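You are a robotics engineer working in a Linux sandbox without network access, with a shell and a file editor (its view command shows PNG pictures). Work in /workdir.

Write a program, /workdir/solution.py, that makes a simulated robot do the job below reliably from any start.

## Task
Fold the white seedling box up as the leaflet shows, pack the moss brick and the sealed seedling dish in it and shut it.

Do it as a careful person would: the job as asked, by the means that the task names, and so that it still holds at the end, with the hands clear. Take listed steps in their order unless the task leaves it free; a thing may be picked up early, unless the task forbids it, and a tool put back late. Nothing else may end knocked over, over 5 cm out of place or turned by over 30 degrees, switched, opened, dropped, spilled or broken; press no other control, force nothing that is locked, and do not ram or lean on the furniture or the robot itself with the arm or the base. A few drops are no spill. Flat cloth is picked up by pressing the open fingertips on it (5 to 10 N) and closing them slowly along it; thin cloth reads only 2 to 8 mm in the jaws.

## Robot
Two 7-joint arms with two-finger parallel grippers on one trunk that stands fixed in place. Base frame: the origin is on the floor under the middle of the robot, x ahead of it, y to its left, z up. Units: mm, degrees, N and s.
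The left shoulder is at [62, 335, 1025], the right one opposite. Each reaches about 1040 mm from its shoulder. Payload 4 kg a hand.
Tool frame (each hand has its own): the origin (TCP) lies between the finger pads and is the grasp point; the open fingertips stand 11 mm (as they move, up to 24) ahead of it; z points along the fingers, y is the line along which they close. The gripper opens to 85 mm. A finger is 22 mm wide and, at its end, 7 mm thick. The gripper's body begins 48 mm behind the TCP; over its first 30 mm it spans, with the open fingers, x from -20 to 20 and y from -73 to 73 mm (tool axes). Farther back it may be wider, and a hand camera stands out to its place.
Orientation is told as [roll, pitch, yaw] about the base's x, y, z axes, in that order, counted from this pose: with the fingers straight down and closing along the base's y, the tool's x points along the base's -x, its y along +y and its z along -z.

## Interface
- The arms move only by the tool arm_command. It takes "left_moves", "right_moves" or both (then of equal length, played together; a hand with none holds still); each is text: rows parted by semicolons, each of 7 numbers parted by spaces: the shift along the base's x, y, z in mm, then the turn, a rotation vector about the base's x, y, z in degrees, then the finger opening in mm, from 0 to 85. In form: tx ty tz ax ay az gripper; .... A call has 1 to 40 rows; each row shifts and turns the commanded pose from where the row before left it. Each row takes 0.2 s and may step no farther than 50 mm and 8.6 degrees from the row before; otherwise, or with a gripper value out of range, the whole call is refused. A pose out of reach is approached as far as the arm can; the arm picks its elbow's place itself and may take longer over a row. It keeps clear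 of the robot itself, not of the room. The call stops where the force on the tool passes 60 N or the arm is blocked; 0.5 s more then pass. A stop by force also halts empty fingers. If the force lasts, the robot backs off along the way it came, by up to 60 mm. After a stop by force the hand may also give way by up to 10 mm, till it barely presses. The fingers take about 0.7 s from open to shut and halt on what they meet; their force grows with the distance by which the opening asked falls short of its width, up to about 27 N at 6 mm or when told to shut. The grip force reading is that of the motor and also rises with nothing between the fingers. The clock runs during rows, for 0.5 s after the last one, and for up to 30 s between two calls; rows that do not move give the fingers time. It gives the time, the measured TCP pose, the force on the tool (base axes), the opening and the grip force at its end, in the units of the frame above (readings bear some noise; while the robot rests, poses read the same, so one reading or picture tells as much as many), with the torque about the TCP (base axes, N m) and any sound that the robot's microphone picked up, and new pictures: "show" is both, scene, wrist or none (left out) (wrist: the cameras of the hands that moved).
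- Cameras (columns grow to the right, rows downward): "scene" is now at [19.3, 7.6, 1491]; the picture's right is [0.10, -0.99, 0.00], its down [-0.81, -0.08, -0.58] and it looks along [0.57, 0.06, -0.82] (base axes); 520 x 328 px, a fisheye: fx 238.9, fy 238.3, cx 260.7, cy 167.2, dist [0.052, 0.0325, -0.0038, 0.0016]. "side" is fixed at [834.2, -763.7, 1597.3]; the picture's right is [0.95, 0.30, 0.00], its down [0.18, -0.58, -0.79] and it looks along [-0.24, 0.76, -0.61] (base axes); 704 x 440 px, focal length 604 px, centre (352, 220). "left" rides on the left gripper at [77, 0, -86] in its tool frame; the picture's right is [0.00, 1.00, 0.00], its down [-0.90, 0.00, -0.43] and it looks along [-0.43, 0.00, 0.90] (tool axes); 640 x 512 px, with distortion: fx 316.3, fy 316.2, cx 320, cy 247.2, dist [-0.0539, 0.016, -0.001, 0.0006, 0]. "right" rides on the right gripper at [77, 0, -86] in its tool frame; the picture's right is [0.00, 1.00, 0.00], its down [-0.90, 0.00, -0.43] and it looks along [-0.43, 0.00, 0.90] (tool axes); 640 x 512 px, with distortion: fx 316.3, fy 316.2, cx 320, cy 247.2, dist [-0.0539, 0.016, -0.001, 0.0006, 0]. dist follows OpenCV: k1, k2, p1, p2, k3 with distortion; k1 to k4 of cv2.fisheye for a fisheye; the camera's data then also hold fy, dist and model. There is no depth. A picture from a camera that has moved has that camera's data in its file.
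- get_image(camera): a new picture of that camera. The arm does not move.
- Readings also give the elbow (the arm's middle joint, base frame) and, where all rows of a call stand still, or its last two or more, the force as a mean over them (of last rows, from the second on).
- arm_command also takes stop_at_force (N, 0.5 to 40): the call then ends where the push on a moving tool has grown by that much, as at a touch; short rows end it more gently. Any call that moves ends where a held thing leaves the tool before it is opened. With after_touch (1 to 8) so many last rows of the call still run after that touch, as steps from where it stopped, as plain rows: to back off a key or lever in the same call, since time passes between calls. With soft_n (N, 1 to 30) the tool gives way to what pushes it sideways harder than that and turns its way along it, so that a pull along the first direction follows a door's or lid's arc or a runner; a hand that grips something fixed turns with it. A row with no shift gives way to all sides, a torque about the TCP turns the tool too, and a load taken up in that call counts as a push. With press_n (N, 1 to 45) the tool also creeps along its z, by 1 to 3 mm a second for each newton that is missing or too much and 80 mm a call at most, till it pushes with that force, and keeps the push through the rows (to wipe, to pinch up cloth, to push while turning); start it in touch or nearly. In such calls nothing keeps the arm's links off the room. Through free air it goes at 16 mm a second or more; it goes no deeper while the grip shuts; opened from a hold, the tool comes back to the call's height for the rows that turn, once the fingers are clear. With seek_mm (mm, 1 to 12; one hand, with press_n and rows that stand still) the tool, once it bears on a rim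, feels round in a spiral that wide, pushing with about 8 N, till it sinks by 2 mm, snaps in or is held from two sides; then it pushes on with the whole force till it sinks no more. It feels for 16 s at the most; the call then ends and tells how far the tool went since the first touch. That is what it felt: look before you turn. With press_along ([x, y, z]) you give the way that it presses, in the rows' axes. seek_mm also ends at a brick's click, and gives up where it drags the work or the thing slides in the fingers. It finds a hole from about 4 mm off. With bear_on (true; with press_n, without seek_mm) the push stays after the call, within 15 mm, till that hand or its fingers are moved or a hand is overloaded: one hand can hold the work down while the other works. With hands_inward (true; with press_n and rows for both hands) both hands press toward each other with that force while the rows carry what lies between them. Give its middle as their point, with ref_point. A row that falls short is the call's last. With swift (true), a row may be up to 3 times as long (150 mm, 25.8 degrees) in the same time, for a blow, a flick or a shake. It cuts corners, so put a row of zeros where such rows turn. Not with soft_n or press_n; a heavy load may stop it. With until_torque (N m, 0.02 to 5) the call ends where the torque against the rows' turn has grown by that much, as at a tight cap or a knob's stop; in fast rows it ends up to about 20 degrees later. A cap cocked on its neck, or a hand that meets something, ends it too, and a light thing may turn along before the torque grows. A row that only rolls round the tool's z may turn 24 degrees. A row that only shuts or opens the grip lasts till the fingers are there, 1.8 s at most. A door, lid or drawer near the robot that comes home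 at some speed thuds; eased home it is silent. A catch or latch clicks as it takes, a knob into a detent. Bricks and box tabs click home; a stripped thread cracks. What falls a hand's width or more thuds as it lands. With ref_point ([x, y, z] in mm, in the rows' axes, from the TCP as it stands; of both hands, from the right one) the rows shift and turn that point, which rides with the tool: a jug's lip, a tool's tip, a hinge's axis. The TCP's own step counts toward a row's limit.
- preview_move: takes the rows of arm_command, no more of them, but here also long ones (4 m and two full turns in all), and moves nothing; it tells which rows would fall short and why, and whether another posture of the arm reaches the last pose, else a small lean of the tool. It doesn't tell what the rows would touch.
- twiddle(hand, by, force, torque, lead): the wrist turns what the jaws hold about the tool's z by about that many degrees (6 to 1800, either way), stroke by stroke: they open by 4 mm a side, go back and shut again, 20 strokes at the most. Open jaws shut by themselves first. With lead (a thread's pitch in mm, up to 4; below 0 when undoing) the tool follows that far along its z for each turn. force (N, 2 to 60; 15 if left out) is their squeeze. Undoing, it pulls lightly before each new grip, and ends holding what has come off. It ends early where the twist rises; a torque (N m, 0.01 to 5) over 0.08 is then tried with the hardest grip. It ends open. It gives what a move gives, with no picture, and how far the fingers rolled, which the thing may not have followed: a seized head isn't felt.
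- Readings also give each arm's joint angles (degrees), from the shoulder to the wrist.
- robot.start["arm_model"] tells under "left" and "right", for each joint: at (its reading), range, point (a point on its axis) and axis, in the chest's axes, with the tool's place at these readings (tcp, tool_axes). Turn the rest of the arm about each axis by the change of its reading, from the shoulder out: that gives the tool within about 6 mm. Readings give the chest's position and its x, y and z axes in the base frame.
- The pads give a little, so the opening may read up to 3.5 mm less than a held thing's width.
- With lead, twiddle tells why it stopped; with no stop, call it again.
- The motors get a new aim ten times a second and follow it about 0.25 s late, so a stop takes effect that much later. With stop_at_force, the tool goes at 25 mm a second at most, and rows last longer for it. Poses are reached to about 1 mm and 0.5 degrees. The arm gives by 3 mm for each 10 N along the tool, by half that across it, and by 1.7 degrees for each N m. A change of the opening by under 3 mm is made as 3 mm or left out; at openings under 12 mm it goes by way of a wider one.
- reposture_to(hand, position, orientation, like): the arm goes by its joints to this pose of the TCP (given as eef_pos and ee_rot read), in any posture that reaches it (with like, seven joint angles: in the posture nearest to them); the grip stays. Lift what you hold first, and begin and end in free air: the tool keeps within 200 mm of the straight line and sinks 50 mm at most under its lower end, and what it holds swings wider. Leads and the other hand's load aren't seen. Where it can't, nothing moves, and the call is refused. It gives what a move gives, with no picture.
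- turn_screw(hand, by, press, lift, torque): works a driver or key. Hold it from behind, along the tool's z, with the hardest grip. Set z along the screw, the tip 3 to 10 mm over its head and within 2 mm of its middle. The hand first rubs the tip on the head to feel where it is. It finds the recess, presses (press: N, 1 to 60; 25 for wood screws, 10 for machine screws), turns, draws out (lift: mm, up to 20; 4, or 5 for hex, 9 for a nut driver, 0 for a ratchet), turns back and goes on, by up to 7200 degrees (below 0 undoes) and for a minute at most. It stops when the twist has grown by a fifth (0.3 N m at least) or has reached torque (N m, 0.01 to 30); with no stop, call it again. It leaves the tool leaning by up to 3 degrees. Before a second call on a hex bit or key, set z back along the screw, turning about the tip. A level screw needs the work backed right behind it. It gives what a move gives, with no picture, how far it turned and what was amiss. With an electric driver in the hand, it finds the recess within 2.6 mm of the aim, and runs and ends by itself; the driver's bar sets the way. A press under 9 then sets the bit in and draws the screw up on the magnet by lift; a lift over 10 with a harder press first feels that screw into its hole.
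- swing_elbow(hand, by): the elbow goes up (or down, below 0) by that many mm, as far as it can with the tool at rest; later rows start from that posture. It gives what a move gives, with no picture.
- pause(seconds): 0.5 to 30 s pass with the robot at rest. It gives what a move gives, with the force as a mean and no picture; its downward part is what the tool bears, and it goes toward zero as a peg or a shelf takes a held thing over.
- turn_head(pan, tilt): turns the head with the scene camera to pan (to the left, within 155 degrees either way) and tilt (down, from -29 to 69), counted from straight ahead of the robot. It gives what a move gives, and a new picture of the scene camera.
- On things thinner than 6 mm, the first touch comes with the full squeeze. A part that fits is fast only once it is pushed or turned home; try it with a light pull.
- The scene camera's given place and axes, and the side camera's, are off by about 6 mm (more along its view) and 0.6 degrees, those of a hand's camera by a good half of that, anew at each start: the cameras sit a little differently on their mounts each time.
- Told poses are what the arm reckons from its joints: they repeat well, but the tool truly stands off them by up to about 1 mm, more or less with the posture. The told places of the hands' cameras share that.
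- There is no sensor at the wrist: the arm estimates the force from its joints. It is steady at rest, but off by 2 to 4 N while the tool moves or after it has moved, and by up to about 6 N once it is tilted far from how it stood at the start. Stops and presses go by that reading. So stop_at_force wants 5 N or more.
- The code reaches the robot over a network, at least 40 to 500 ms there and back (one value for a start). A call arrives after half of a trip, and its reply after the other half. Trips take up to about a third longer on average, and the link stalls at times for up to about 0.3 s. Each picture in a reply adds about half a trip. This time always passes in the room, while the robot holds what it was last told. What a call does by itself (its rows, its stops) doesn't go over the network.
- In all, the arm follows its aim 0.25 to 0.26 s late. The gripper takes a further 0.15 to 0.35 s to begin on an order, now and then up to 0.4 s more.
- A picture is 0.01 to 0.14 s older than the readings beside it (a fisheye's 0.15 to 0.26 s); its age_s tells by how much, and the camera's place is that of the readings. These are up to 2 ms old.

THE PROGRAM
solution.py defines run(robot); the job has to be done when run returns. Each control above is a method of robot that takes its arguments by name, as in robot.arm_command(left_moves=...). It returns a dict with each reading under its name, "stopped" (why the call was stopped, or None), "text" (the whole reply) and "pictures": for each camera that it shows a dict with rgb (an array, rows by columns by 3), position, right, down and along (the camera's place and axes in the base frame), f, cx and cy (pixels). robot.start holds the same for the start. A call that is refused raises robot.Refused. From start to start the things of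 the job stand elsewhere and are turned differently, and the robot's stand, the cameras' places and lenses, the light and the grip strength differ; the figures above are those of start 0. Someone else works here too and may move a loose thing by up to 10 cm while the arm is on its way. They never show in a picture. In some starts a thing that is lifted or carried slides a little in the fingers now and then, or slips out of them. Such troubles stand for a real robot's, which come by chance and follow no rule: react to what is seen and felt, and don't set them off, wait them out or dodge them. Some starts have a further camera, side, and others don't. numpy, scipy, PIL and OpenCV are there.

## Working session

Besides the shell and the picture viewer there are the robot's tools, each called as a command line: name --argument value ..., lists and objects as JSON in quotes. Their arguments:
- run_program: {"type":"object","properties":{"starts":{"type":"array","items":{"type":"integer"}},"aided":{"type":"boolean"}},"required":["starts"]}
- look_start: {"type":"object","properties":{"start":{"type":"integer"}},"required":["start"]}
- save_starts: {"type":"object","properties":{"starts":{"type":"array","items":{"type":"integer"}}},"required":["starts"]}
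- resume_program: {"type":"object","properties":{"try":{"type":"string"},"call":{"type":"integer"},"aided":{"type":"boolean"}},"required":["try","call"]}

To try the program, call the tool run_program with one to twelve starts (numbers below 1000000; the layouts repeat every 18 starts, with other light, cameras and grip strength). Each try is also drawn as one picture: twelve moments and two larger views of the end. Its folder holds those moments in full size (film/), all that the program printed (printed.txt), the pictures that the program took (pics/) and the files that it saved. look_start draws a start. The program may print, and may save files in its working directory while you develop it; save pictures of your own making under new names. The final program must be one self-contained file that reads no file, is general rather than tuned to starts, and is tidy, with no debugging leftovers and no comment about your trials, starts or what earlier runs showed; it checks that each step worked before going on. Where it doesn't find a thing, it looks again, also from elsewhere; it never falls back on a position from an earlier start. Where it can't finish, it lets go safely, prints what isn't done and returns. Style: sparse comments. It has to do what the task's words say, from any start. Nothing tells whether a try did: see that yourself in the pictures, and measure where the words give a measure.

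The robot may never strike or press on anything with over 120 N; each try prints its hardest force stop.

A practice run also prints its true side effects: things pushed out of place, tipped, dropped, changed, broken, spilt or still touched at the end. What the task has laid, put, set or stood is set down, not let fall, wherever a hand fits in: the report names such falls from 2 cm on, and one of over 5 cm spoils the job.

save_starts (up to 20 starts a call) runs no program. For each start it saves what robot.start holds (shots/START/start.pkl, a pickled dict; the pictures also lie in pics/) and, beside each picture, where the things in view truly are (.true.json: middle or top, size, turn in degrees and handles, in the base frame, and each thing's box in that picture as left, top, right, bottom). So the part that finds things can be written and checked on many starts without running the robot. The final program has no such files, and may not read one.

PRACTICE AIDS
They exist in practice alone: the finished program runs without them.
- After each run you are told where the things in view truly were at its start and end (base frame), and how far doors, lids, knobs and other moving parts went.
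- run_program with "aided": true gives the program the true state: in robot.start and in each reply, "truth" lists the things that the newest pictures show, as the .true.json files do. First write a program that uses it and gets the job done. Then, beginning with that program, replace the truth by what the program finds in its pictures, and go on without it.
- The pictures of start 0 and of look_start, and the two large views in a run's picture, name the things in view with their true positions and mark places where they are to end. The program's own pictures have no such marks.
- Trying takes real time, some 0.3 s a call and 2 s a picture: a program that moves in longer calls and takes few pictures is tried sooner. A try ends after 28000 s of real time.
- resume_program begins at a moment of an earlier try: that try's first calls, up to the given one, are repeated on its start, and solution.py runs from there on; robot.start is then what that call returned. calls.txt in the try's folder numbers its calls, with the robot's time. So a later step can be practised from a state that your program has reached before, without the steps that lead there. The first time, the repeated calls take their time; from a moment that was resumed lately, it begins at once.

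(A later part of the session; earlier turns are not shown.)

```bash
cd /workdir && cmp solution.py dev/final_v1.py && echo same && wc -l solution.py && python -m pyflakes solution.py 2>&1 | head; awk 'length>140{print FILENAME": "FNR": "length}' solution.py; grep -n "#" solution.py | head -60; grep -n "open(\|pickle\|truth\|imwrite\|np.save\|np.load" solution.py
```

```text
same
1935 solution.py
python3.13: No module named pyflakes
solution.py: 1609: 142
61:# ---------------------------------------------------------------- arms
65:OUTER, INNER, MIDDLE = (11, 0, 0), (-11, 0, 0), (0, 0, 0)  # fingertip edges: camera side, far side
377:# ---------------------------------------------------------------- the box
532:# ---------------------------------------------------------------- pictures
563:        self.white = np.sqrt(green) * (blue / red) ** 3  # the tint tells card from wood even in shade
627:# ---------------------------------------------------------------- fitting the box
804:# ---------------------------------------------------------------- the table and what is on it
916:        known = (outside[..., ~brinks] < -18).all(2) | (to_items < 35)  # the foot of a thing passes for table
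969:# ---------------------------------------------------------------- keeping track
971:CALIBRATION_TOUR = (-70, 420), (20, 320), (110, 320)  # the camera's azimuth and distance
1108:# ---------------------------------------------------------------- where on the table to work
1110:# For each step, the farthest poses of hands a and b: u, v, z, azimuth, lean toward u, lean toward v.
1125:# Steps that are done on both sides, and how far the holding hand may be turned in them.
1129:# The steps of a stage; then, on the +u side, points that need the table, that like it, that need room,
1130:# and points from which the items should be a hand's width away.
1177:        self.shunned = []  # stages, and places at which they have gone wrong
1282:# ---------------------------------------------------------------- folding
1403:            # The rising finger keeps the ear's corner out of the creases that it has to cross.
1492:        for by in (-4, -4, 8, 3, 3, 3, 3, 3):  # the inner wall may stick on the ears, or its tabs on the floor
1698:# ---------------------------------------------------------------- packing
1700:LOW, OVER_WALL = 24, 52  # heights at which an item is carried
1842:# ---------------------------------------------------------------- the job
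```

```bash
cd /workdir && cat src/g_job.py && cat final.sh && ls runs | tail -15
```

```text
# ---------------------------------------------------------------- the job

Step = namedtuple('Step', 'what stage action argument')
ATTEMPTS, SETBACKS = 8, 12


class Job:
    def __init__(self, robot):
        self.arms = Arms(robot)
        self.eyes = Eyes(self.arms)
        self.planner, self.packer = Planner(self.arms, self.eyes), Packer(self.arms, self.eyes)
        self.folder = Folder(self.arms, self.eyes, self.planner)

    def remaining(self):
        """The steps that the box and the items, as last seen, still need."""
        box, angle, folder, role = self.eyes.box, self.eyes.box.angle, self.folder, self.planner.role
        flat = [h for h in SIDE if angle[h + ' side'] < 80 and angle[h + ' front ear'] + angle[h + ' back ear'] < 30]
        for h in sorted(flat, key=lambda h: self.planner.side_cost(box.place[None], h)[0]):
            yield Step('fold up the %s side' % h, TRAY if any(handles(box)) else BLANK, folder.fold_side, h)
        for h in SIDE:
            if any(angle['%s %s ear' % (h, wall)] < 77 and angle[wall] < 18 for wall in ('front', 'back')):
                yield Step('fold in the %s ears' % h, TRAY, folder.fold_ears, h)
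        if angle['front'] < 18:
            yield Step('raise the front wall', TRAY, folder.raise_front, role('front'))
        if not box.locked():
            yield Step('lock the front wall', TRAY, folder.roll_front, role('roll'))
        on_lid = [Step('fold in the %s wing' % h, LID_FOLDS, folder.fold_wing, h) for h in SIDE if angle[h + ' wing'] < 82]
        if angle['flap'] < 30:
            on_lid.append(Step('fold in the flap', LID_FOLDS, folder.fold_flap, role('flap')))
        if angle['back'] < 22 or on_lid and not box.tipped:
            yield Step('raise the back wall', LID_FOLDS, folder.raise_back, role('back'))
        yield from on_lid
        if box.tipped:
            yield Step('set the tray down', None, folder.set_tray_down, role('back'))
        for item in (BRICK, DISH):
            if item not in self.eyes.packed:
                yield Step('pack the ' + item.name, CLOSING, self.packer.pack, item)
        if not box.shut():
            ajar = angle['back'] + angle['lid'] > 140
            yield Step('shut the lid', None if ajar else CLOSING, folder.press_lid if ajar else folder.shut_lid, role('shut'))

    def arrange(self, stage):
        """Move the box to where the arms and the table suit this stage."""
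        if stage is not BLANK:
            self.eyes.check_items()
        for _ in range(5):
            if stage is BLANK and (shift := self.planner.nudge()) is not None:
                self.folder.slide(shift)
            elif stage is not BLANK and (stroke := self.planner.plan(stage)):
                self.folder.drag(*stroke)
            else:
                return

    def work(self, attempts):
        """Do step after step, until all is done or one has been tried too often."""
        arranged = None
        while step := next(self.remaining(), None):
            if step.stage not in (None, arranged):
                arranged = step.stage
                self.arrange(arranged)
                continue
            attempts[step.what] += 1
            if attempts[step.what] > ATTEMPTS:
                return
            if attempts[step.what] % 3 == 0 and step.stage:
                self.planner.shunned.append((step.stage, self.eyes.box.place))
                self.arrange(step.stage)
                continue
            self.note(step)
            step.action(step.argument)

    def run(self):
        attempts = Counter()
        for setback in range(SETBACKS):
            try:
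                if setback:
                    self.arms.withdraw()
                if self.eyes.bench is None:
                    self.eyes.survey()
                elif setback:
                    self.eyes.relocate()
                self.work(attempts)
                break
            except (Trouble, self.arms.robot.Refused) as trouble:
                print('Setback:', trouble)
        try:
            self.arms.withdraw()
        except (Trouble, self.arms.robot.Refused) as trouble:
            print('The hands are not clear:', trouble)
        left = [step.what for step in self.remaining()]
        print('Not done: ' + ', '.join(left) if left else 'The box is folded, packed and shut.')
#!/bin/bash
cd /workdir; (cat src/[a-g]_*.py | grep -v '^ *self\.note('; printf '\n\ndef run(robot):\n    Job(robot).run()\n') > solution.py
python3 -m py_compile solution.py; python3 -m pyflakes solution.py 2>/dev/null; grep -n "note\|print" solution.py; wc solution.py
163_start46
164_start46
165_start49
165_start50
165_start55
166_start101
166_start102
166_start103
166_start104
167_start105
167_start106
167_start107
167_start108
167_start109
167_start110
```

run_program --starts '[111,112,113,114,115,116,117,118]'

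```text
start 111: the program ran to its end; ended at 824 s after 334 calls; force stops 0; side effects: none; picture: runs/168_start111/film.png
truly, at the start (base frame, mm): white seedling box middle [434.0, 136.0, 741.0], turned -75.0 degrees; moss brick middle [615.0, -51.0, 748.0], turned -32.0 degrees; white seedling box inside top [436.0, 136.0, 743.0], turned -75.0 degrees; sealed seedling dish middle [743.0, 52.0, 748.0], turned -26.0 degrees; red vent plug middle [693.0, -134.0, 750.0], turned 135.0 degrees; white seedling box left back ear middle [490.0, 261.0, 741.0], turned to 0.0 degrees (shut 90.0, open 0.0); white seedling box left side middle [406.0, 239.0, 741.0], turned to 0.0 degrees (shut 90.0, open 0.0); white seedling box right side middle [462.0, 32.0, 741.0], turned to 0.0 degrees (shut 90.0, open 0.0); white seedling box left lid wing middle [574.0, 274.0, 741.0], turned to 0.0 degrees (shut 90.0, open 0.0); red vent plug middle [739.0, -180.0, 750.0], turned 135.0 degrees; white seedling box right back ear middle [545.0, 55.0, 741.0], turned to 0.0 degrees (shut 90.0, open 0.0); white seedling box back wall middle [518.0, 158.0, 741.0], turned to -0.0 degrees (shut 90.0, open 0.0); white seedling box right front ear middle [376.0, 9.0, 741.0], turned to -0.0 degrees (shut 90.0, open 0.0); orange float middle [760.0, -258.0, 773.0], turned 135.0 degrees; white seedling box left front ear middle [320.0, 216.0, 741.0], turned to -0.0 degrees (shut 90.0, open 0.0); white seedling box lid middle [597.0, 180.0, 741.0], turned to -0.0 degrees (shut 90.0, open 0.0)
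truly, at the end (base frame, mm): white seedling box middle [427.0, 88.0, 741.0], turned -49.0 degrees; moss brick middle [412.0, 110.0, 751.0], turned -49.0 degrees; white seedling box inside top [429.0, 89.0, 743.0], turned -49.0 degrees; sealed seedling dish middle [453.0, 59.0, 751.0], turned -55.0 degrees; white seedling box left back ear middle [434.0, 177.0, 761.0], turned to 89.4 degrees (shut 90.0, open 0.0); white seedling box left lid wing middle [379.0, 151.0, 767.0], turned to 99.1 degrees (shut 90.0, open 0.0); white seedling box left side middle [371.0, 153.0, 762.0], turned to 91.3 degrees (shut 90.0, open 0.0); white seedling box back wall middle [479.0, 133.0, 762.0], turned to 86.9 degrees (shut 90.0, open 0.0); white seedling box lid middle [433.0, 93.0, 782.0], turned to 93.2 degrees (shut 90.0, open 0.0); box leaflet middle [767.0, 401.0, 873.0], turned -48.0 degrees; white seedling box left front ear middle [340.0, 92.0, 761.0], turned to 89.5 degrees (shut 90.0, open 0.0); white seedling box right back ear middle [517.0, 82.0, 762.0], turned to 89.3 degrees (shut 90.0, open 0.0); white seedling box wall top middle [379.0, 47.0, 782.0], turned to 91.2 degrees (shut 90.0, open 0.0); white seedling box lid flap middle [386.0, 52.0, 766.0], turned to 85.9 degrees (shut 90.0, open 0.0); white seedling box inner wall middle [382.0, 49.0, 762.0], turned to 88.0 degrees (shut 90.0, open 0.0)
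truly, parts that move: white seedling box left back ear turns from 90 (shut) to 0 (open) degrees: 0 at the start, -78.9 to 112.2 on the way, 89.4 at the end; white seedling box left side turns from 90 (shut) to 0 (open) degrees: 0 at the start, 0 to 160.8 on the way, 91.3 at the end; white seedling box right side turns from 90 (shut) to 0 (open) degrees: 0 at the start, 0 to 160.3 on the way, 90.7 at the end; white seedling box left lid wing turns from 90 (shut) to 0 (open) degrees: 0 at the start, 0 to 172 on the way, 99.1 at the end; white seedling box right back ear turns from 90 (shut) to 0 (open) degrees: 0 at the start, -77.7 to 112.3 on the way, 89.3 at the end; white seedling box back wall turns from 90 (shut) to 0 (open) degrees: -0 at the start, -0.3 to 90.6 on the way, 86.9 at the end; white seedling box right front ear turns from 90 (shut) to 0 (open) degrees: -0 at the start, -77.8 to 107.6 on the way, 89.5 at the end; white seedling box left front ear turns from 90 (shut) to 0 (open) degrees: -0 at the start, -78.9 to 108.4 on the way, 89.5 at the end
The box is folded, packed and shut.

start 112: the program ran to its end; ended at 880 s after 360 calls; force stops 0; side effects: none; picture: runs/168_start112/film.png
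truly, at the start (base frame, mm): white seedling box middle [535.0, -4.0, 741.0], turned -8.0 degrees; moss brick middle [497.0, -197.0, 748.0], turned -144.0 degrees; white seedling box inside top [536.0, -2.0, 743.0], turned -8.0 degrees; sealed seedling dish middle [643.0, -217.0, 748.0], turned 85.0 degrees; white seedling box lid middle [559.0, 164.0, 741.0], turned to -0.0 degrees (shut 90.0, open 0.0); white seedling box back wall middle [547.0, 83.0, 741.0], turned to -0.0 degrees (shut 90.0, open 0.0); white seedling box left lid wing middle [463.0, 180.0, 741.0], turned to 0.0 degrees (shut 90.0, open 0.0); white seedling box left back ear middle [441.0, 97.0, 741.0], turned to 0.0 degrees (shut 90.0, open 0.0); white seedling box lid flap middle [569.0, 241.0, 741.0], turned to 0.0 degrees (shut 90.0, open 0.0); white seedling box right lid wing middle [655.0, 153.0, 741.0], turned to 0.0 degrees (shut 90.0, open 0.0); white seedling box right back ear middle [653.0, 67.0, 741.0], turned to 0.0 degrees (shut 90.0, open 0.0); white seedling box left side middle [429.0, 11.0, 741.0], turned to 0.0 degrees (shut 90.0, open 0.0); white seedling box inner wall middle [517.0, -137.0, 741.0], turned to 0.0 degrees (shut 90.0, open 0.0); white seedling box right side middle [641.0, -18.0, 741.0], turned to 0.0 degrees (shut 90.0, open 0.0); box leaflet middle [779.0, 263.0, 873.0], turned -47.0 degrees; white seedling box wall top middle [520.0, -114.0, 741.0], turned to -0.0 degrees (shut 90.0, open 0.0)
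truly, at the end (base frame, mm): white seedling box middle [417.0, 36.0, 741.0], turned -50.0 degrees; moss brick middle [400.0, 61.0, 751.0], turned 131.0 degrees; white seedling box inside top [419.0, 37.0, 743.0], turned -50.0 degrees; sealed seedling dish middle [445.0, 7.0, 751.0], turned 95.0 degrees; white seedling box left back ear middle [425.0, 125.0, 761.0], turned to 89.4 degrees (shut 90.0, open 0.0); white seedling box left lid wing middle [369.0, 99.0, 767.0], turned to 99.2 degrees (shut 90.0, open 0.0); white seedling box left side middle [362.0, 101.0, 762.0], turned to 91.2 degrees (shut 90.0, open 0.0); red vent plug middle [693.0, -276.0, 750.0], turned 135.0 degrees; white seedling box back wall middle [469.0, 80.0, 762.0], turned to 87.0 degrees (shut 90.0, open 0.0); white seedling box lid middle [423.0, 40.0, 782.0], turned to 93.7 degrees (shut 90.0, open 0.0); white seedling box right front ear middle [408.0, -51.0, 762.0], turned to 89.5 degrees (shut 90.0, open 0.0); red vent plug middle [739.0, -322.0, 750.0], turned 135.0 degrees; orange float middle [760.0, -400.0, 773.0], turned 135.0 degrees
truly, parts that move: white seedling box lid turns from 90 (shut) to 0 (open) degrees: -0 at the start, -0.2 to 93.7 on the way, 93.7 at the end; white seedling box back wall turns from 90 (shut) to 0 (open) degrees: -0 at the start, -0.2 to 90.6 on the way, 87 at the end; white seedling box left lid wing turns from 90 (shut) to 0 (open) degrees: 0 at the start, 0 to 172 on the way, 99.2 at the end; white seedling box left back ear turns from 90 (shut) to 0 (open) degrees: 0 at the start, -74.1 to 113.7 on the way, 89.4 at the end; white seedling box lid flap turns from 90 (shut) to 0 (open) degrees: 0 at the start, 0 to 104.8 on the way, 85.7 at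 the end; white seedling box right lid wing turns from 90 (shut) to 0 (open) degrees: 0 at the start, 0 to 172 on the way, 98.8 at the end; white seedling box right back ear turns from 90 (shut) to 0 (open) degrees: 0 at the start, -77.7 to 110.7 on the way, 89.3 at the end; white seedling box left side turns from 90 (shut) to 0 (open) degrees: 0 at the start, 0 to 159.2 on the way, 91.2 at the end
The box is folded, packed and shut.

start 113: the program ran to its end; ended at 861 s after 362 calls; force stops 0; side effects: none; picture: runs/168_start113/film.png
truly, at the start (base frame, mm): white seedling box middle [435.0, -34.0, 741.0], turned -76.0 degrees; moss brick middle [709.0, -110.0, 748.0], turned -62.0 degrees; white seedling box inside top [436.0, -34.0, 743.0], turned -76.0 degrees; sealed seedling dish middle [599.0, -234.0, 748.0], turned -164.0 degrees; white seedling box left back ear middle [493.0, 90.0, 741.0], turned to 0.0 degrees (shut 90.0, open 0.0); white seedling box left lid wing middle [578.0, 102.0, 741.0], turned to 0.0 degrees (shut 90.0, open 0.0); white seedling box left side middle [409.0, 70.0, 741.0], turned to 0.0 degrees (shut 90.0, open 0.0); white seedling box lid middle [599.0, 7.0, 741.0], turned to -0.0 degrees (shut 90.0, open 0.0); white seedling box back wall middle [519.0, -13.0, 741.0], turned to -0.0 degrees (shut 90.0, open 0.0); white seedling box lid flap middle [674.0, 26.0, 741.0], turned to 0.0 degrees (shut 90.0, open 0.0); white seedling box left front ear middle [322.0, 48.0, 741.0], turned to -0.0 degrees (shut 90.0, open 0.0); box leaflet middle [836.0, 197.0, 873.0], turned -50.0 degrees; white seedling box right lid wing middle [625.0, -87.0, 741.0], turned to 0.0 degrees (shut 90.0, open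 0.0); red vent plug middle [693.0, -276.0, 750.0], turned 135.0 degrees; white seedling box front wall middle [350.0, -55.0, 741.0], turned to -0.0 degrees (shut 90.0, open 0.0); white seedling box right back ear middle [544.0, -117.0, 741.0], turned to 0.0 degrees (shut 90.0, open 0.0)
truly, at the end (base frame, mm): white seedling box middle [445.0, -112.0, 741.0], turned -39.0 degrees; moss brick middle [422.0, -93.0, 751.0], turned -39.0 degrees; white seedling box inside top [446.0, -111.0, 743.0], turned -39.0 degrees; sealed seedling dish middle [479.0, -135.0, 751.0], turned -164.0 degrees; white seedling box right front ear middle [452.0, -199.0, 762.0], turned to 89.5 degrees (shut 90.0, open 0.0); white seedling box wall top middle [405.0, -161.0, 782.0], turned to 91.5 degrees (shut 90.0, open 0.0); white seedling box front wall middle [403.0, -164.0, 762.0], turned to 89.3 degrees (shut 90.0, open 0.0); white seedling box inner wall middle [407.0, -158.0, 762.0], turned to 87.5 degrees (shut 90.0, open 0.0); white seedling box lid flap middle [410.0, -155.0, 764.0], turned to 85.6 degrees (shut 90.0, open 0.0); white seedling box right side middle [512.0, -167.0, 762.0], turned to 90.4 degrees (shut 90.0, open 0.0); white seedling box right lid wing middle [510.0, -159.0, 767.0], turned to 98.5 degrees (shut 90.0, open 0.0); white seedling box lid middle [450.0, -106.0, 782.0], turned to 93.8 degrees (shut 90.0, open 0.0); white seedling box left front ear middle [358.0, -123.0, 761.0], turned to 89.5 degrees (shut 90.0, open 0.0); red vent plug middle [693.0, -276.0, 750.0], turned 135.0 degrees; white seedling box right back ear middle [534.0, -103.0, 762.0], turned to 89.3 degrees (shut 90.0, open 0.0); white seedling box left lid wing middle [386.0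, -58.0, 767.0], turned to 98.7 degrees (shut 90.0, open 0.0)
truly, parts that move: white seedling box left back ear turns from 90 (shut) to 0 (open) degrees: 0 at the start, -78.1 to 114.6 on the way, 89.4 at the end; white seedling box left lid wing turns from 90 (shut) to 0 (open) degrees: 0 at the start, 0 to 172 on the way, 98.7 at the end; white seedling box left side turns from 90 (shut) to 0 (open) degrees: 0 at the start, 0 to 160.4 on the way, 91.6 at the end; white seedling box lid turns from 90 (shut) to 0 (open) degrees: -0 at the start, -0.1 to 93.8 on the way, 93.8 at the end; white seedling box back wall turns from 90 (shut) to 0 (open) degrees: -0 at the start, -0.4 to 90.6 on the way, 87 at the end; white seedling box lid flap turns from 90 (shut) to 0 (open) degrees: 0 at the start, 0 to 105.3 on the way, 85.6 at the end; white seedling box left front ear turns from 90 (shut) to 0 (open) degrees: -0 at the start, -78.2 to 109.3 on the way, 89.5 at the end; white seedling box right lid wing turns from 90 (shut) to 0 (open) degrees: 0 at the start, 0 to 172 on the way, 98.5 at the end
The box is folded, packed and shut.

start 114: the program ran to its end; ended at 749 s after 339 calls; force stops 0; side effects: none; picture: runs/168_start114/film.png
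truly, at the start (base frame, mm): white seedling box middle [493.0, 127.0, 741.0], turned 106.0 degrees; moss brick middle [702.0, -97.0, 748.0], turned 62.0 degrees; white seedling box inside top [491.0, 127.0, 743.0], turned 106.0 degrees; sealed seedling dish middle [393.0, -163.0, 748.0], turned -93.0 degrees; white seedling box right side middle [463.0, 230.0, 741.0], turned to 0.0 degrees (shut 90.0, open 0.0); white seedling box right front ear middle [549.0, 255.0, 741.0], turned to -0.0 degrees (shut 90.0, open 0.0); white seedling box front wall middle [577.0, 152.0, 741.0], turned to -0.0 degrees (shut 90.0, open 0.0); white seedling box wall top middle [600.0, 158.0, 741.0], turned to -0.0 degrees (shut 90.0, open 0.0); white seedling box right back ear middle [380.0, 206.0, 741.0], turned to 0.0 degrees (shut 90.0, open 0.0); white seedling box inner wall middle [622.0, 165.0, 741.0], turned to 0.0 degrees (shut 90.0, open 0.0); white seedling box back wall middle [409.0, 103.0, 741.0], turned to -0.0 degrees (shut 90.0, open 0.0); red vent plug middle [445.0, -335.0, 750.0], turned 90.0 degrees; white seedling box left back ear middle [439.0, 1.0, 741.0], turned to 0.0 degrees (shut 90.0, open 0.0); white seedling box left side middle [523.0, 24.0, 741.0], turned to 0.0 degrees (shut 90.0, open 0.0); clear dome middle [605.0, -390.0, 790.0], turned -90.0 degrees; white seedling box left front ear middle [608.0, 49.0, 741.0], turned to -0.0 degrees (shut 90.0, open 0.0)
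truly, at the end (base frame, mm): white seedling box middle [427.0, 58.0, 741.0], turned -48.0 degrees; moss brick middle [408.0, 81.0, 751.0], turned -47.0 degrees; white seedling box inside top [428.0, 59.0, 743.0], turned -48.0 degrees; sealed seedling dish middle [452.0, 33.0, 751.0], turned -101.0 degrees; orange float middle [405.0, -470.0, 773.0], turned 90.0 degrees; red vent plug middle [445.0, -400.0, 750.0], turned 90.0 degrees; red vent plug middle [445.0, -335.0, 750.0], turned 90.0 degrees; black gauge tube middle [475.0, -470.0, 762.0], turned 90.0 degrees; clear dome middle [605.0, -390.0, 790.0], turned -90.0 degrees; white seedling box left back ear middle [432.0, 147.0, 761.0], turned to 89.4 degrees (shut 90.0, open 0.0); white seedling box left lid wing middle [377.0, 120.0, 767.0], turned to 98.4 degrees (shut 90.0, open 0.0); white seedling box left side middle [369.0, 122.0, 762.0], turned to 91.6 degrees (shut 90.0, open 0.0); green water tray middle [525.0, -640.0, 757.0], turned -90.0 degrees; white seedling box back wall middle [477.0, 103.0, 762.0], turned to 86.9 degrees (shut 90.0, open 0.0); white seedling box lid middle [432.0, 62.0, 782.0], turned to 93.1 degrees (shut 90.0, open 0.0); white seedling box left front ear middle [339.0, 60.0, 761.0], turned to 89.5 degrees (shut 90.0, open 0.0)
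truly, parts that move: white seedling box right side turns from 90 (shut) to 0 (open) degrees: 0 at the start, 0 to 159.7 on the way, 90.4 at the end; white seedling box right front ear turns from 90 (shut) to 0 (open) degrees: -0 at the start, -75.6 to 111.4 on the way, 89.5 at the end; white seedling box front wall turns from 90 (shut) to 0 (open) degrees: -0 at the start, -0.2 to 90.8 on the way, 89.3 at the end; white seedling box wall top turns from 90 (shut) to 0 (open) degrees: -0 at the start, -0 to 94.5 on the way, 91.3 at the end; white seedling box right back ear turns from 90 (shut) to 0 (open) degrees: 0 at the start, -75.6 to 109.8 on the way, 89.3 at the end; white seedling box inner wall turns from 90 (shut) to 0 (open) degrees: 0 at the start, 0 to 137.4 on the way, 87.9 at the end; white seedling box back wall turns from 90 (shut) to 0 (open) degrees: -0 at the start, -0.2 to 90.6 on the way, 86.9 at the end; white seedling box left back ear turns from 90 (shut) to 0 (open) degrees: 0 at the start, -77.6 to 114.8 on the way, 89.4 at the end
The box is folded, packed and shut.

start 115: the program ran to its end; ended at 800 s after 377 calls; force stops 0; side effects: none; picture: runs/168_start115/film.png
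truly, at the start (base frame, mm): white seedling box middle [413.0, 76.0, 741.0], turned -58.0 degrees; moss brick middle [501.0, -96.0, 748.0], turned -133.0 degrees; white seedling box inside top [414.0, 77.0, 743.0], turned -58.0 degrees; sealed seedling dish middle [567.0, -169.0, 748.0], turned -145.0 degrees; white seedling box left back ear middle [430.0, 213.0, 741.0], turned to 0.0 degrees (shut 90.0, open 0.0); white seedling box left side middle [356.0, 167.0, 741.0], turned to 0.0 degrees (shut 90.0, open 0.0); white seedling box back wall middle [487.0, 123.0, 741.0], turned to -0.0 degrees (shut 90.0, open 0.0); red vent plug middle [693.0, -205.0, 750.0], turned 135.0 degrees; white seedling box right front ear middle [394.0, -62.0, 741.0], turned to -0.0 degrees (shut 90.0, open 0.0); white seedling box left lid wing middle [507.0, 250.0, 741.0], turned to 0.0 degrees (shut 90.0, open 0.0); white seedling box lid middle [556.0, 166.0, 741.0], turned to -0.0 degrees (shut 90.0, open 0.0); white seedling box left front ear middle [281.0, 120.0, 741.0], turned to -0.0 degrees (shut 90.0, open 0.0); white seedling box right side middle [470.0, -15.0, 741.0], turned to 0.0 degrees (shut 90.0, open 0.0); red vent plug middle [739.0, -251.0, 750.0], turned 135.0 degrees; white seedling box front wall middle [339.0, 30.0, 741.0], turned to -0.0 degrees (shut 90.0, open 0.0); white seedling box right back ear middle [543.0, 32.0, 741.0], turned to 0.0 degrees (shut 90.0, open 0.0)
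truly, at the end (base frame, mm): white seedling box middle [426.0, 86.0, 741.0], turned -49.0 degrees; moss brick middle [406.0, 109.0, 751.0], turned -50.0 degrees; white seedling box inside top [427.0, 88.0, 743.0], turned -49.0 degrees; sealed seedling dish middle [457.0, 56.0, 751.0], turned -154.0 degrees; white seedling box left back ear middle [433.0, 175.0, 761.0], turned to 89.4 degrees (shut 90.0, open 0.0); white seedling box left lid wing middle [377.0, 150.0, 767.0], turned to 98.2 degrees (shut 90.0, open 0.0); white seedling box left side middle [370.0, 151.0, 762.0], turned to 91.3 degrees (shut 90.0, open 0.0); white seedling box back wall middle [477.0, 131.0, 762.0], turned to 87.0 degrees (shut 90.0, open 0.0); white seedling box lid middle [431.0, 91.0, 782.0], turned to 93.8 degrees (shut 90.0, open 0.0); box leaflet middle [762.0, 360.0, 873.0], turned -47.0 degrees; white seedling box left front ear middle [339.0, 91.0, 761.0], turned to 89.5 degrees (shut 90.0, open 0.0); white seedling box right back ear middle [515.0, 80.0, 762.0], turned to 89.3 degrees (shut 90.0, open 0.0); white seedling box wall top middle [378.0, 45.0, 782.0], turned to 91.3 degrees (shut 90.0, open 0.0); white seedling box lid flap middle [384.0, 50.0, 765.0], turned to 85.6 degrees (shut 90.0, open 0.0); white seedling box inner wall middle [381.0, 47.0, 762.0], turned to 87.7 degrees (shut 90.0, open 0.0)
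truly, parts that move: white seedling box left back ear turns from 90 (shut) to 0 (open) degrees: 0 at the start, -75.4 to 113.1 on the way, 89.4 at the end; white seedling box left side turns from 90 (shut) to 0 (open) degrees: 0 at the start, 0 to 159.6 on the way, 91.3 at the end; white seedling box back wall turns from 90 (shut) to 0 (open) degrees: -0 at the start, -0.3 to 90.6 on the way, 87 at the end; white seedling box right front ear turns from 90 (shut) to 0 (open) degrees: -0 at the start, -76.8 to 110.1 on the way, 89.5 at the end; white seedling box left lid wing turns from 90 (shut) to 0 (open) degrees: 0 at the start, 0 to 172 on the way, 98.2 at the end; white seedling box lid turns from 90 (shut) to 0 (open) degrees: -0 at the start, -0.2 to 93.8 on the way, 93.8 at the end; white seedling box left front ear turns from 90 (shut) to 0 (open) degrees: -0 at the start, -75.5 to 111.2 on the way, 89.5 at the end; white seedling box right side turns from 90 (shut) to 0 (open) degrees: 0 at the start, 0 to 160 on the way, 90.4 at the end
The box is folded, packed and shut.

start 116: the program ran to its end; ended at 778 s after 334 calls; force stops 0; side effects: none; picture: runs/168_start116/film.png
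truly, at the start (base frame, mm): white seedling box middle [419.0, 98.0, 741.0], turned -78.0 degrees; moss brick middle [743.0, 23.0, 748.0], turned -45.0 degrees; white seedling box inside top [420.0, 98.0, 743.0], turned -78.0 degrees; sealed seedling dish middle [652.0, -47.0, 748.0], turned -108.0 degrees; white seedling box right back ear middle [526.0, 12.0, 741.0], turned to 0.0 degrees (shut 90.0, open 0.0); white seedling box right side middle [441.0, -7.0, 741.0], turned to 0.0 degrees (shut 90.0, open 0.0); white seedling box left back ear middle [481.0, 220.0, 741.0], turned to 0.0 degrees (shut 90.0, open 0.0); white seedling box left side middle [396.0, 202.0, 741.0], turned to 0.0 degrees (shut 90.0, open 0.0); red vent plug middle [693.0, -205.0, 750.0], turned 135.0 degrees; white seedling box right lid wing middle [607.0, 39.0, 741.0], turned to 0.0 degrees (shut 90.0, open 0.0); white seedling box left lid wing middle [566.0, 229.0, 741.0], turned to 0.0 degrees (shut 90.0, open 0.0); white seedling box right front ear middle [354.0, -26.0, 741.0], turned to -0.0 degrees (shut 90.0, open 0.0); white seedling box left front ear middle [309.0, 183.0, 741.0], turned to -0.0 degrees (shut 90.0, open 0.0); white seedling box back wall middle [504.0, 116.0, 741.0], turned to -0.0 degrees (shut 90.0, open 0.0); red vent plug middle [739.0, -251.0, 750.0], turned 135.0 degrees; white seedling box lid middle [584.0, 133.0, 741.0], turned to -0.0 degrees (shut 90.0, open 0.0)
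truly, at the end (base frame, mm): white seedling box middle [427.0, 86.0, 741.0], turned -49.0 degrees; moss brick middle [407.0, 110.0, 751.0], turned -48.0 degrees; white seedling box inside top [428.0, 87.0, 743.0], turned -49.0 degrees; sealed seedling dish middle [454.0, 57.0, 751.0], turned -96.0 degrees; white seedling box left back ear middle [433.0, 174.0, 761.0], turned to 89.4 degrees (shut 90.0, open 0.0); white seedling box left lid wing middle [377.0, 149.0, 768.0], turned to 98.6 degrees (shut 90.0, open 0.0); white seedling box left side middle [370.0, 150.0, 762.0], turned to 91.7 degrees (shut 90.0, open 0.0); white seedling box back wall middle [477.0, 130.0, 762.0], turned to 86.9 degrees (shut 90.0, open 0.0); white seedling box lid middle [432.0, 90.0, 783.0], turned to 92.9 degrees (shut 90.0, open 0.0); box leaflet middle [761.0, 365.0, 873.0], turned -45.0 degrees; white seedling box left front ear middle [339.0, 89.0, 761.0], turned to 89.5 degrees (shut 90.0, open 0.0); white seedling box right back ear middle [516.0, 80.0, 762.0], turned to 89.3 degrees (shut 90.0, open 0.0); white seedling box wall top middle [379.0, 44.0, 782.0], turned to 91.6 degrees (shut 90.0, open 0.0); white seedling box lid flap middle [385.0, 49.0, 767.0], turned to 86.3 degrees (shut 90.0, open 0.0)
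truly, parts that move: white seedling box right back ear turns from 90 (shut) to 0 (open) degrees: 0 at the start, -77.1 to 112.8 on the way, 89.3 at the end; white seedling box right side turns from 90 (shut) to 0 (open) degrees: 0 at the start, 0 to 160.1 on the way, 90.8 at the end; white seedling box left back ear turns from 90 (shut) to 0 (open) degrees: 0 at the start, -78.6 to 113.7 on the way, 89.4 at the end; white seedling box left side turns from 90 (shut) to 0 (open) degrees: 0 at the start, 0 to 160.6 on the way, 91.7 at the end; white seedling box right lid wing turns from 90 (shut) to 0 (open) degrees: 0 at the start, 0 to 170.7 on the way, 97.3 at the end; white seedling box left lid wing turns from 90 (shut) to 0 (open) degrees: 0 at the start, 0 to 172 on the way, 98.6 at the end; white seedling box right front ear turns from 90 (shut) to 0 (open) degrees: -0 at the start, -77.2 to 109.5 on the way, 89.5 at the end; white seedling box left front ear turns from 90 (shut) to 0 (open) degrees: -0 at the start, -78.7 to 109.7 on the way, 89.5 at the end
The box is folded, packed and shut.

start 117: the program ran to its end; ended at 762 s after 345 calls; force stops 0; side effects: none; picture: runs/168_start117/film.png
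truly, at the start (base frame, mm): white seedling box middle [417.0, 98.0, 741.0], turned -89.0 degrees; moss brick middle [580.0, -98.0, 748.0], turned 123.0 degrees; white seedling box inside top [419.0, 98.0, 743.0], turned -89.0 degrees; sealed seedling dish middle [346.0, -94.0, 748.0], turned 104.0 degrees; clear dome middle [555.0, -340.0, 790.0], turned -90.0 degrees; red vent plug middle [395.0, -285.0, 750.0], turned 90.0 degrees; white seedling box left side middle [415.0, 205.0, 741.0], turned to 0.0 degrees (shut 90.0, open 0.0); white seedling box left back ear middle [502.0, 206.0, 741.0], turned to 0.0 degrees (shut 90.0, open 0.0); white seedling box back wall middle [504.0, 99.0, 741.0], turned to -0.0 degrees (shut 90.0, open 0.0); white seedling box left front ear middle [327.0, 203.0, 741.0], turned to -0.0 degrees (shut 90.0, open 0.0); white seedling box front wall middle [330.0, 97.0, 741.0], turned to -0.0 degrees (shut 90.0, open 0.0); red vent plug middle [395.0, -350.0, 750.0], turned 90.0 degrees; white seedling box wall top middle [306.0, 96.0, 741.0], turned to -0.0 degrees (shut 90.0, open 0.0); white seedling box right back ear middle [505.0, -8.0, 741.0], turned to 0.0 degrees (shut 90.0, open 0.0); white seedling box left lid wing middle [587.0, 197.0, 741.0], turned to 0.0 degrees (shut 90.0, open 0.0); white seedling box inner wall middle [282.0, 96.0, 741.0], turned to 0.0 degrees (shut 90.0, open 0.0)
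truly, at the end (base frame, mm): white seedling box middle [436.0, 193.0, 741.0], turned -135.0 degrees; moss brick middle [459.0, 212.0, 751.0], turned 44.0 degrees; white seedling box inside top [438.0, 192.0, 743.0], turned -135.0 degrees; sealed seedling dish middle [413.0, 164.0, 751.0], turned 108.0 degrees; orange float middle [355.0, -420.0, 773.0], turned 90.0 degrees; black gauge tube middle [425.0, -420.0, 762.0], turned 90.0 degrees; red vent plug middle [395.0, -350.0, 750.0], turned 90.0 degrees; clear dome middle [555.0, -340.0, 790.0], turned -90.0 degrees; white seedling box wall top middle [392.0, 238.0, 782.0], turned to 91.1 degrees (shut 90.0, open 0.0); white seedling box left front ear middle [435.0, 281.0, 762.0], turned to 89.5 degrees (shut 90.0, open 0.0); red vent plug middle [395.0, -285.0, 750.0], turned 90.0 degrees; white seedling box front wall middle [389.0, 240.0, 762.0], turned to 89.3 degrees (shut 90.0, open 0.0); white seedling box lid flap middle [397.0, 232.0, 765.0], turned to 85.7 degrees (shut 90.0, open 0.0); white seedling box inner wall middle [394.0, 235.0, 762.0], turned to 88.0 degrees (shut 90.0, open 0.0); white seedling box left lid wing middle [496.0, 246.0, 767.0], turned to 98.0 degrees (shut 90.0, open 0.0); white seedling box left side middle [498.0, 254.0, 762.0], turned to 90.5 degrees (shut 90.0, open 0.0)
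truly, parts that move: white seedling box left side turns from 90 (shut) to 0 (open) degrees: 0 at the start, 0 to 160.6 on the way, 90.5 at the end; white seedling box left back ear turns from 90 (shut) to 0 (open) degrees: 0 at the start, -78.7 to 112.1 on the way, 89.3 at the end; white seedling box back wall turns from 90 (shut) to 0 (open) degrees: -0 at the start, -0.3 to 90.6 on the way, 87 at the end; white seedling box left front ear turns from 90 (shut) to 0 (open) degrees: -0 at the start, -78.7 to 110.4 on the way, 89.5 at the end; white seedling box front wall turns from 90 (shut) to 0 (open) degrees: -0 at the start, -0.1 to 90.8 on the way, 89.3 at the end; white seedling box wall top turns from 90 (shut) to 0 (open) degrees: -0 at the start, -0 to 94.6 on the way, 91.1 at the end; white seedling box right back ear turns from 90 (shut) to 0 (open) degrees: 0 at the start, -78.3 to 115.9 on the way, 89.4 at the end; white seedling box left lid wing turns from 90 (shut) to 0 (open) degrees: 0 at the start, 0 to 172 on the way, 98 at the end
The box is folded, packed and shut.

start 118: the program ran to its end; ended at 857 s after 353 calls; force stops 0; side effects: none; picture: runs/168_start118/film.png
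truly, at the start (base frame, mm): white seedling box middle [423.0, 139.0, 741.0], turned -52.0 degrees; moss brick middle [631.0, 66.0, 748.0], turned 148.0 degrees; white seedling box inside top [424.0, 141.0, 743.0], turned -52.0 degrees; sealed seedling dish middle [501.0, -56.0, 748.0], turned -82.0 degrees; red vent plug middle [693.0, -134.0, 750.0], turned 135.0 degrees; white seedling box left lid wing middle [499.0, 322.0, 741.0], turned to 0.0 degrees (shut 90.0, open 0.0); white seedling box right front ear middle [419.0, 1.0, 741.0], turned to -0.0 degrees (shut 90.0, open 0.0); red vent plug middle [739.0, -180.0, 750.0], turned 135.0 degrees; white seedling box left back ear middle [426.0, 277.0, 741.0], turned to 0.0 degrees (shut 90.0, open 0.0); orange float middle [760.0, -258.0, 773.0], turned 135.0 degrees; white seedling box lid middle [557.0, 244.0, 741.0], turned to -0.0 degrees (shut 90.0, open 0.0); white seedling box lid flap middle [618.0, 291.0, 741.0], turned to 0.0 degrees (shut 90.0, open 0.0); box leaflet middle [761.0, 435.0, 873.0], turned -45.0 degrees; white seedling box right side middle [489.0, 55.0, 741.0], turned to 0.0 degrees (shut 90.0, open 0.0); white seedling box back wall middle [492.0, 193.0, 741.0], turned to -0.0 degrees (shut 90.0, open 0.0); white seedling box left side middle [357.0, 224.0, 741.0], turned to 0.0 degrees (shut 90.0, open 0.0)
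truly, at the end (base frame, mm): white seedling box middle [397.0, 88.0, 741.0], turned -33.0 degrees; moss brick middle [371.0, 107.0, 751.0], turned 146.0 degrees; white seedling box inside top [398.0, 89.0, 743.0], turned -33.0 degrees; sealed seedling dish middle [433.0, 68.0, 751.0], turned -75.0 degrees; white seedling box left back ear middle [380.0, 176.0, 761.0], turned to 89.4 degrees (shut 90.0, open 0.0); white seedling box back wall middle [434.0, 145.0, 762.0], turned to 86.9 degrees (shut 90.0, open 0.0); white seedling box left lid wing middle [333.0, 136.0, 768.0], turned to 99.0 degrees (shut 90.0, open 0.0); white seedling box left side middle [325.0, 136.0, 762.0], turned to 91.0 degrees (shut 90.0, open 0.0); white seedling box lid middle [401.0, 94.0, 783.0], turned to 92.6 degrees (shut 90.0, open 0.0); white seedling box right back ear middle [484.0, 106.0, 762.0], turned to 89.3 degrees (shut 90.0, open 0.0); box leaflet middle [761.0, 435.0, 873.0], turned -45.0 degrees; white seedling box left front ear middle [312.0, 68.0, 761.0], turned to 89.5 degrees (shut 90.0, open 0.0); white seedling box right lid wing middle [466.0, 48.0, 768.0], turned to 98.4 degrees (shut 90.0, open 0.0); white seedling box wall top middle [362.0, 35.0, 782.0], turned to 91.0 degrees (shut 90.0, open 0.0)
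truly, parts that move: white seedling box left lid wing turns from 90 (shut) to 0 (open) degrees: 0 at the start, 0 to 172 on the way, 99 at the end; white seedling box right front ear turns from 90 (shut) to 0 (open) degrees: -0 at the start, -75.2 to 110.6 on the way, 89.5 at the end; white seedling box left back ear turns from 90 (shut) to 0 (open) degrees: 0 at the start, -78.4 to 112.2 on the way, 89.4 at the end; white seedling box lid turns from 90 (shut) to 0 (open) degrees: -0 at the start, -0.2 to 92.6 on the way, 92.6 at the end; white seedling box lid flap turns from 90 (shut) to 0 (open) degrees: 0 at the start, 0 to 102.8 on the way, 86.5 at the end; white seedling box right side turns from 90 (shut) to 0 (open) degrees: 0 at the start, 0 to 159.5 on the way, 90.6 at the end; white seedling box back wall turns from 90 (shut) to 0 (open) degrees: -0 at the start, -0.3 to 90.6 on the way, 86.9 at the end; white seedling box left side turns from 90 (shut) to 0 (open) degrees: 0 at the start, 0 to 160.5 on the way, 91 at the end
The box is folded, packed and shut.
```

View /workdir/runs/168_start118/film.png

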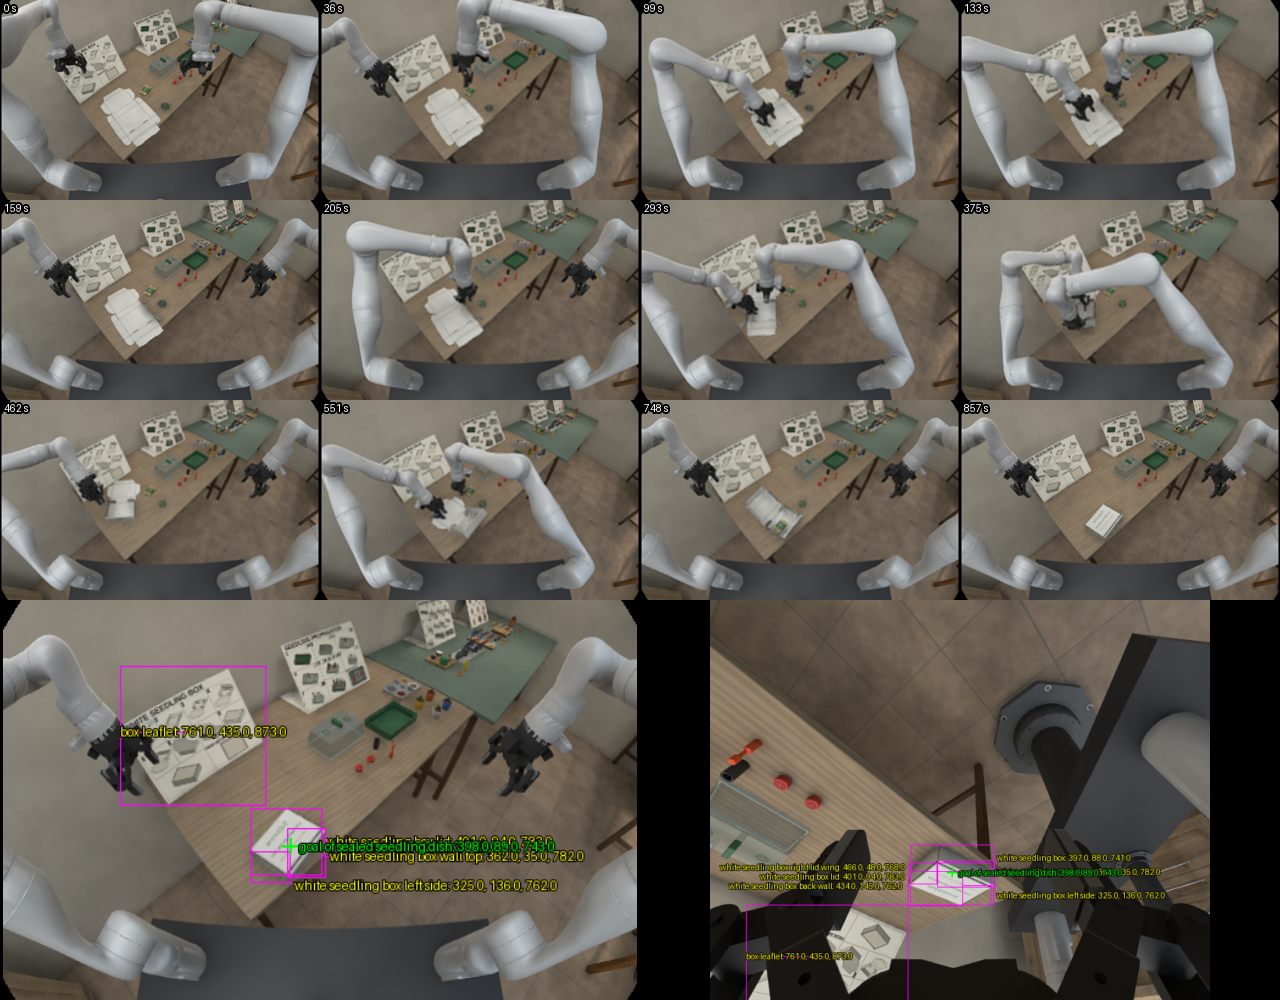

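```bash
cd /workdir && for d in runs/166_start10* runs/167_start1* runs/168_start11*; do echo "$d: $(tr '\n' '|' < $d/printed.txt)"; done; ls runs/168_start118 runs/168_start118/film
```

```text
runs/166_start101: The box is folded, packed and shut.|
runs/166_start102: The box is folded, packed and shut.|
runs/166_start103: The box is folded, packed and shut.|
runs/166_start104: The box is folded, packed and shut.|
runs/167_start105: The box is folded, packed and shut.|
runs/167_start106: The box is folded, packed and shut.|
runs/167_start107: Setback: stopped in row 15 (right hand): the held thing left the tool; the commanded pose is now the measured one|The box is folded, packed and shut.|
runs/167_start108: The box is folded, packed and shut.|
runs/167_start109: Setback: the box is not as expected|The box is folded, packed and shut.|
runs/167_start110: The box is folded, packed and shut.|
runs/168_start111: The box is folded, packed and shut.|
runs/168_start112: The box is folded, packed and shut.|
runs/168_start113: The box is folded, packed and shut.|
runs/168_start114: The box is folded, packed and shut.|
runs/168_start115: The box is folded, packed and shut.|
runs/168_start116: The box is folded, packed and shut.|
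runs/168_start117: The box is folded, packed and shut.|
runs/168_start118: The box is folded, packed and shut.|
runs/168_start118:
calls.txt
film
film.png
pics
printed.txt
solution.py

runs/168_start118/film:
00_0s.png
01_36s.png
02_99s.png
03_133s.png
04_159s.png
05_205s.png
06_293s.png
07_375s.png
08_462s.png
09_551s.png
10_748s.png
11_857s.png
```

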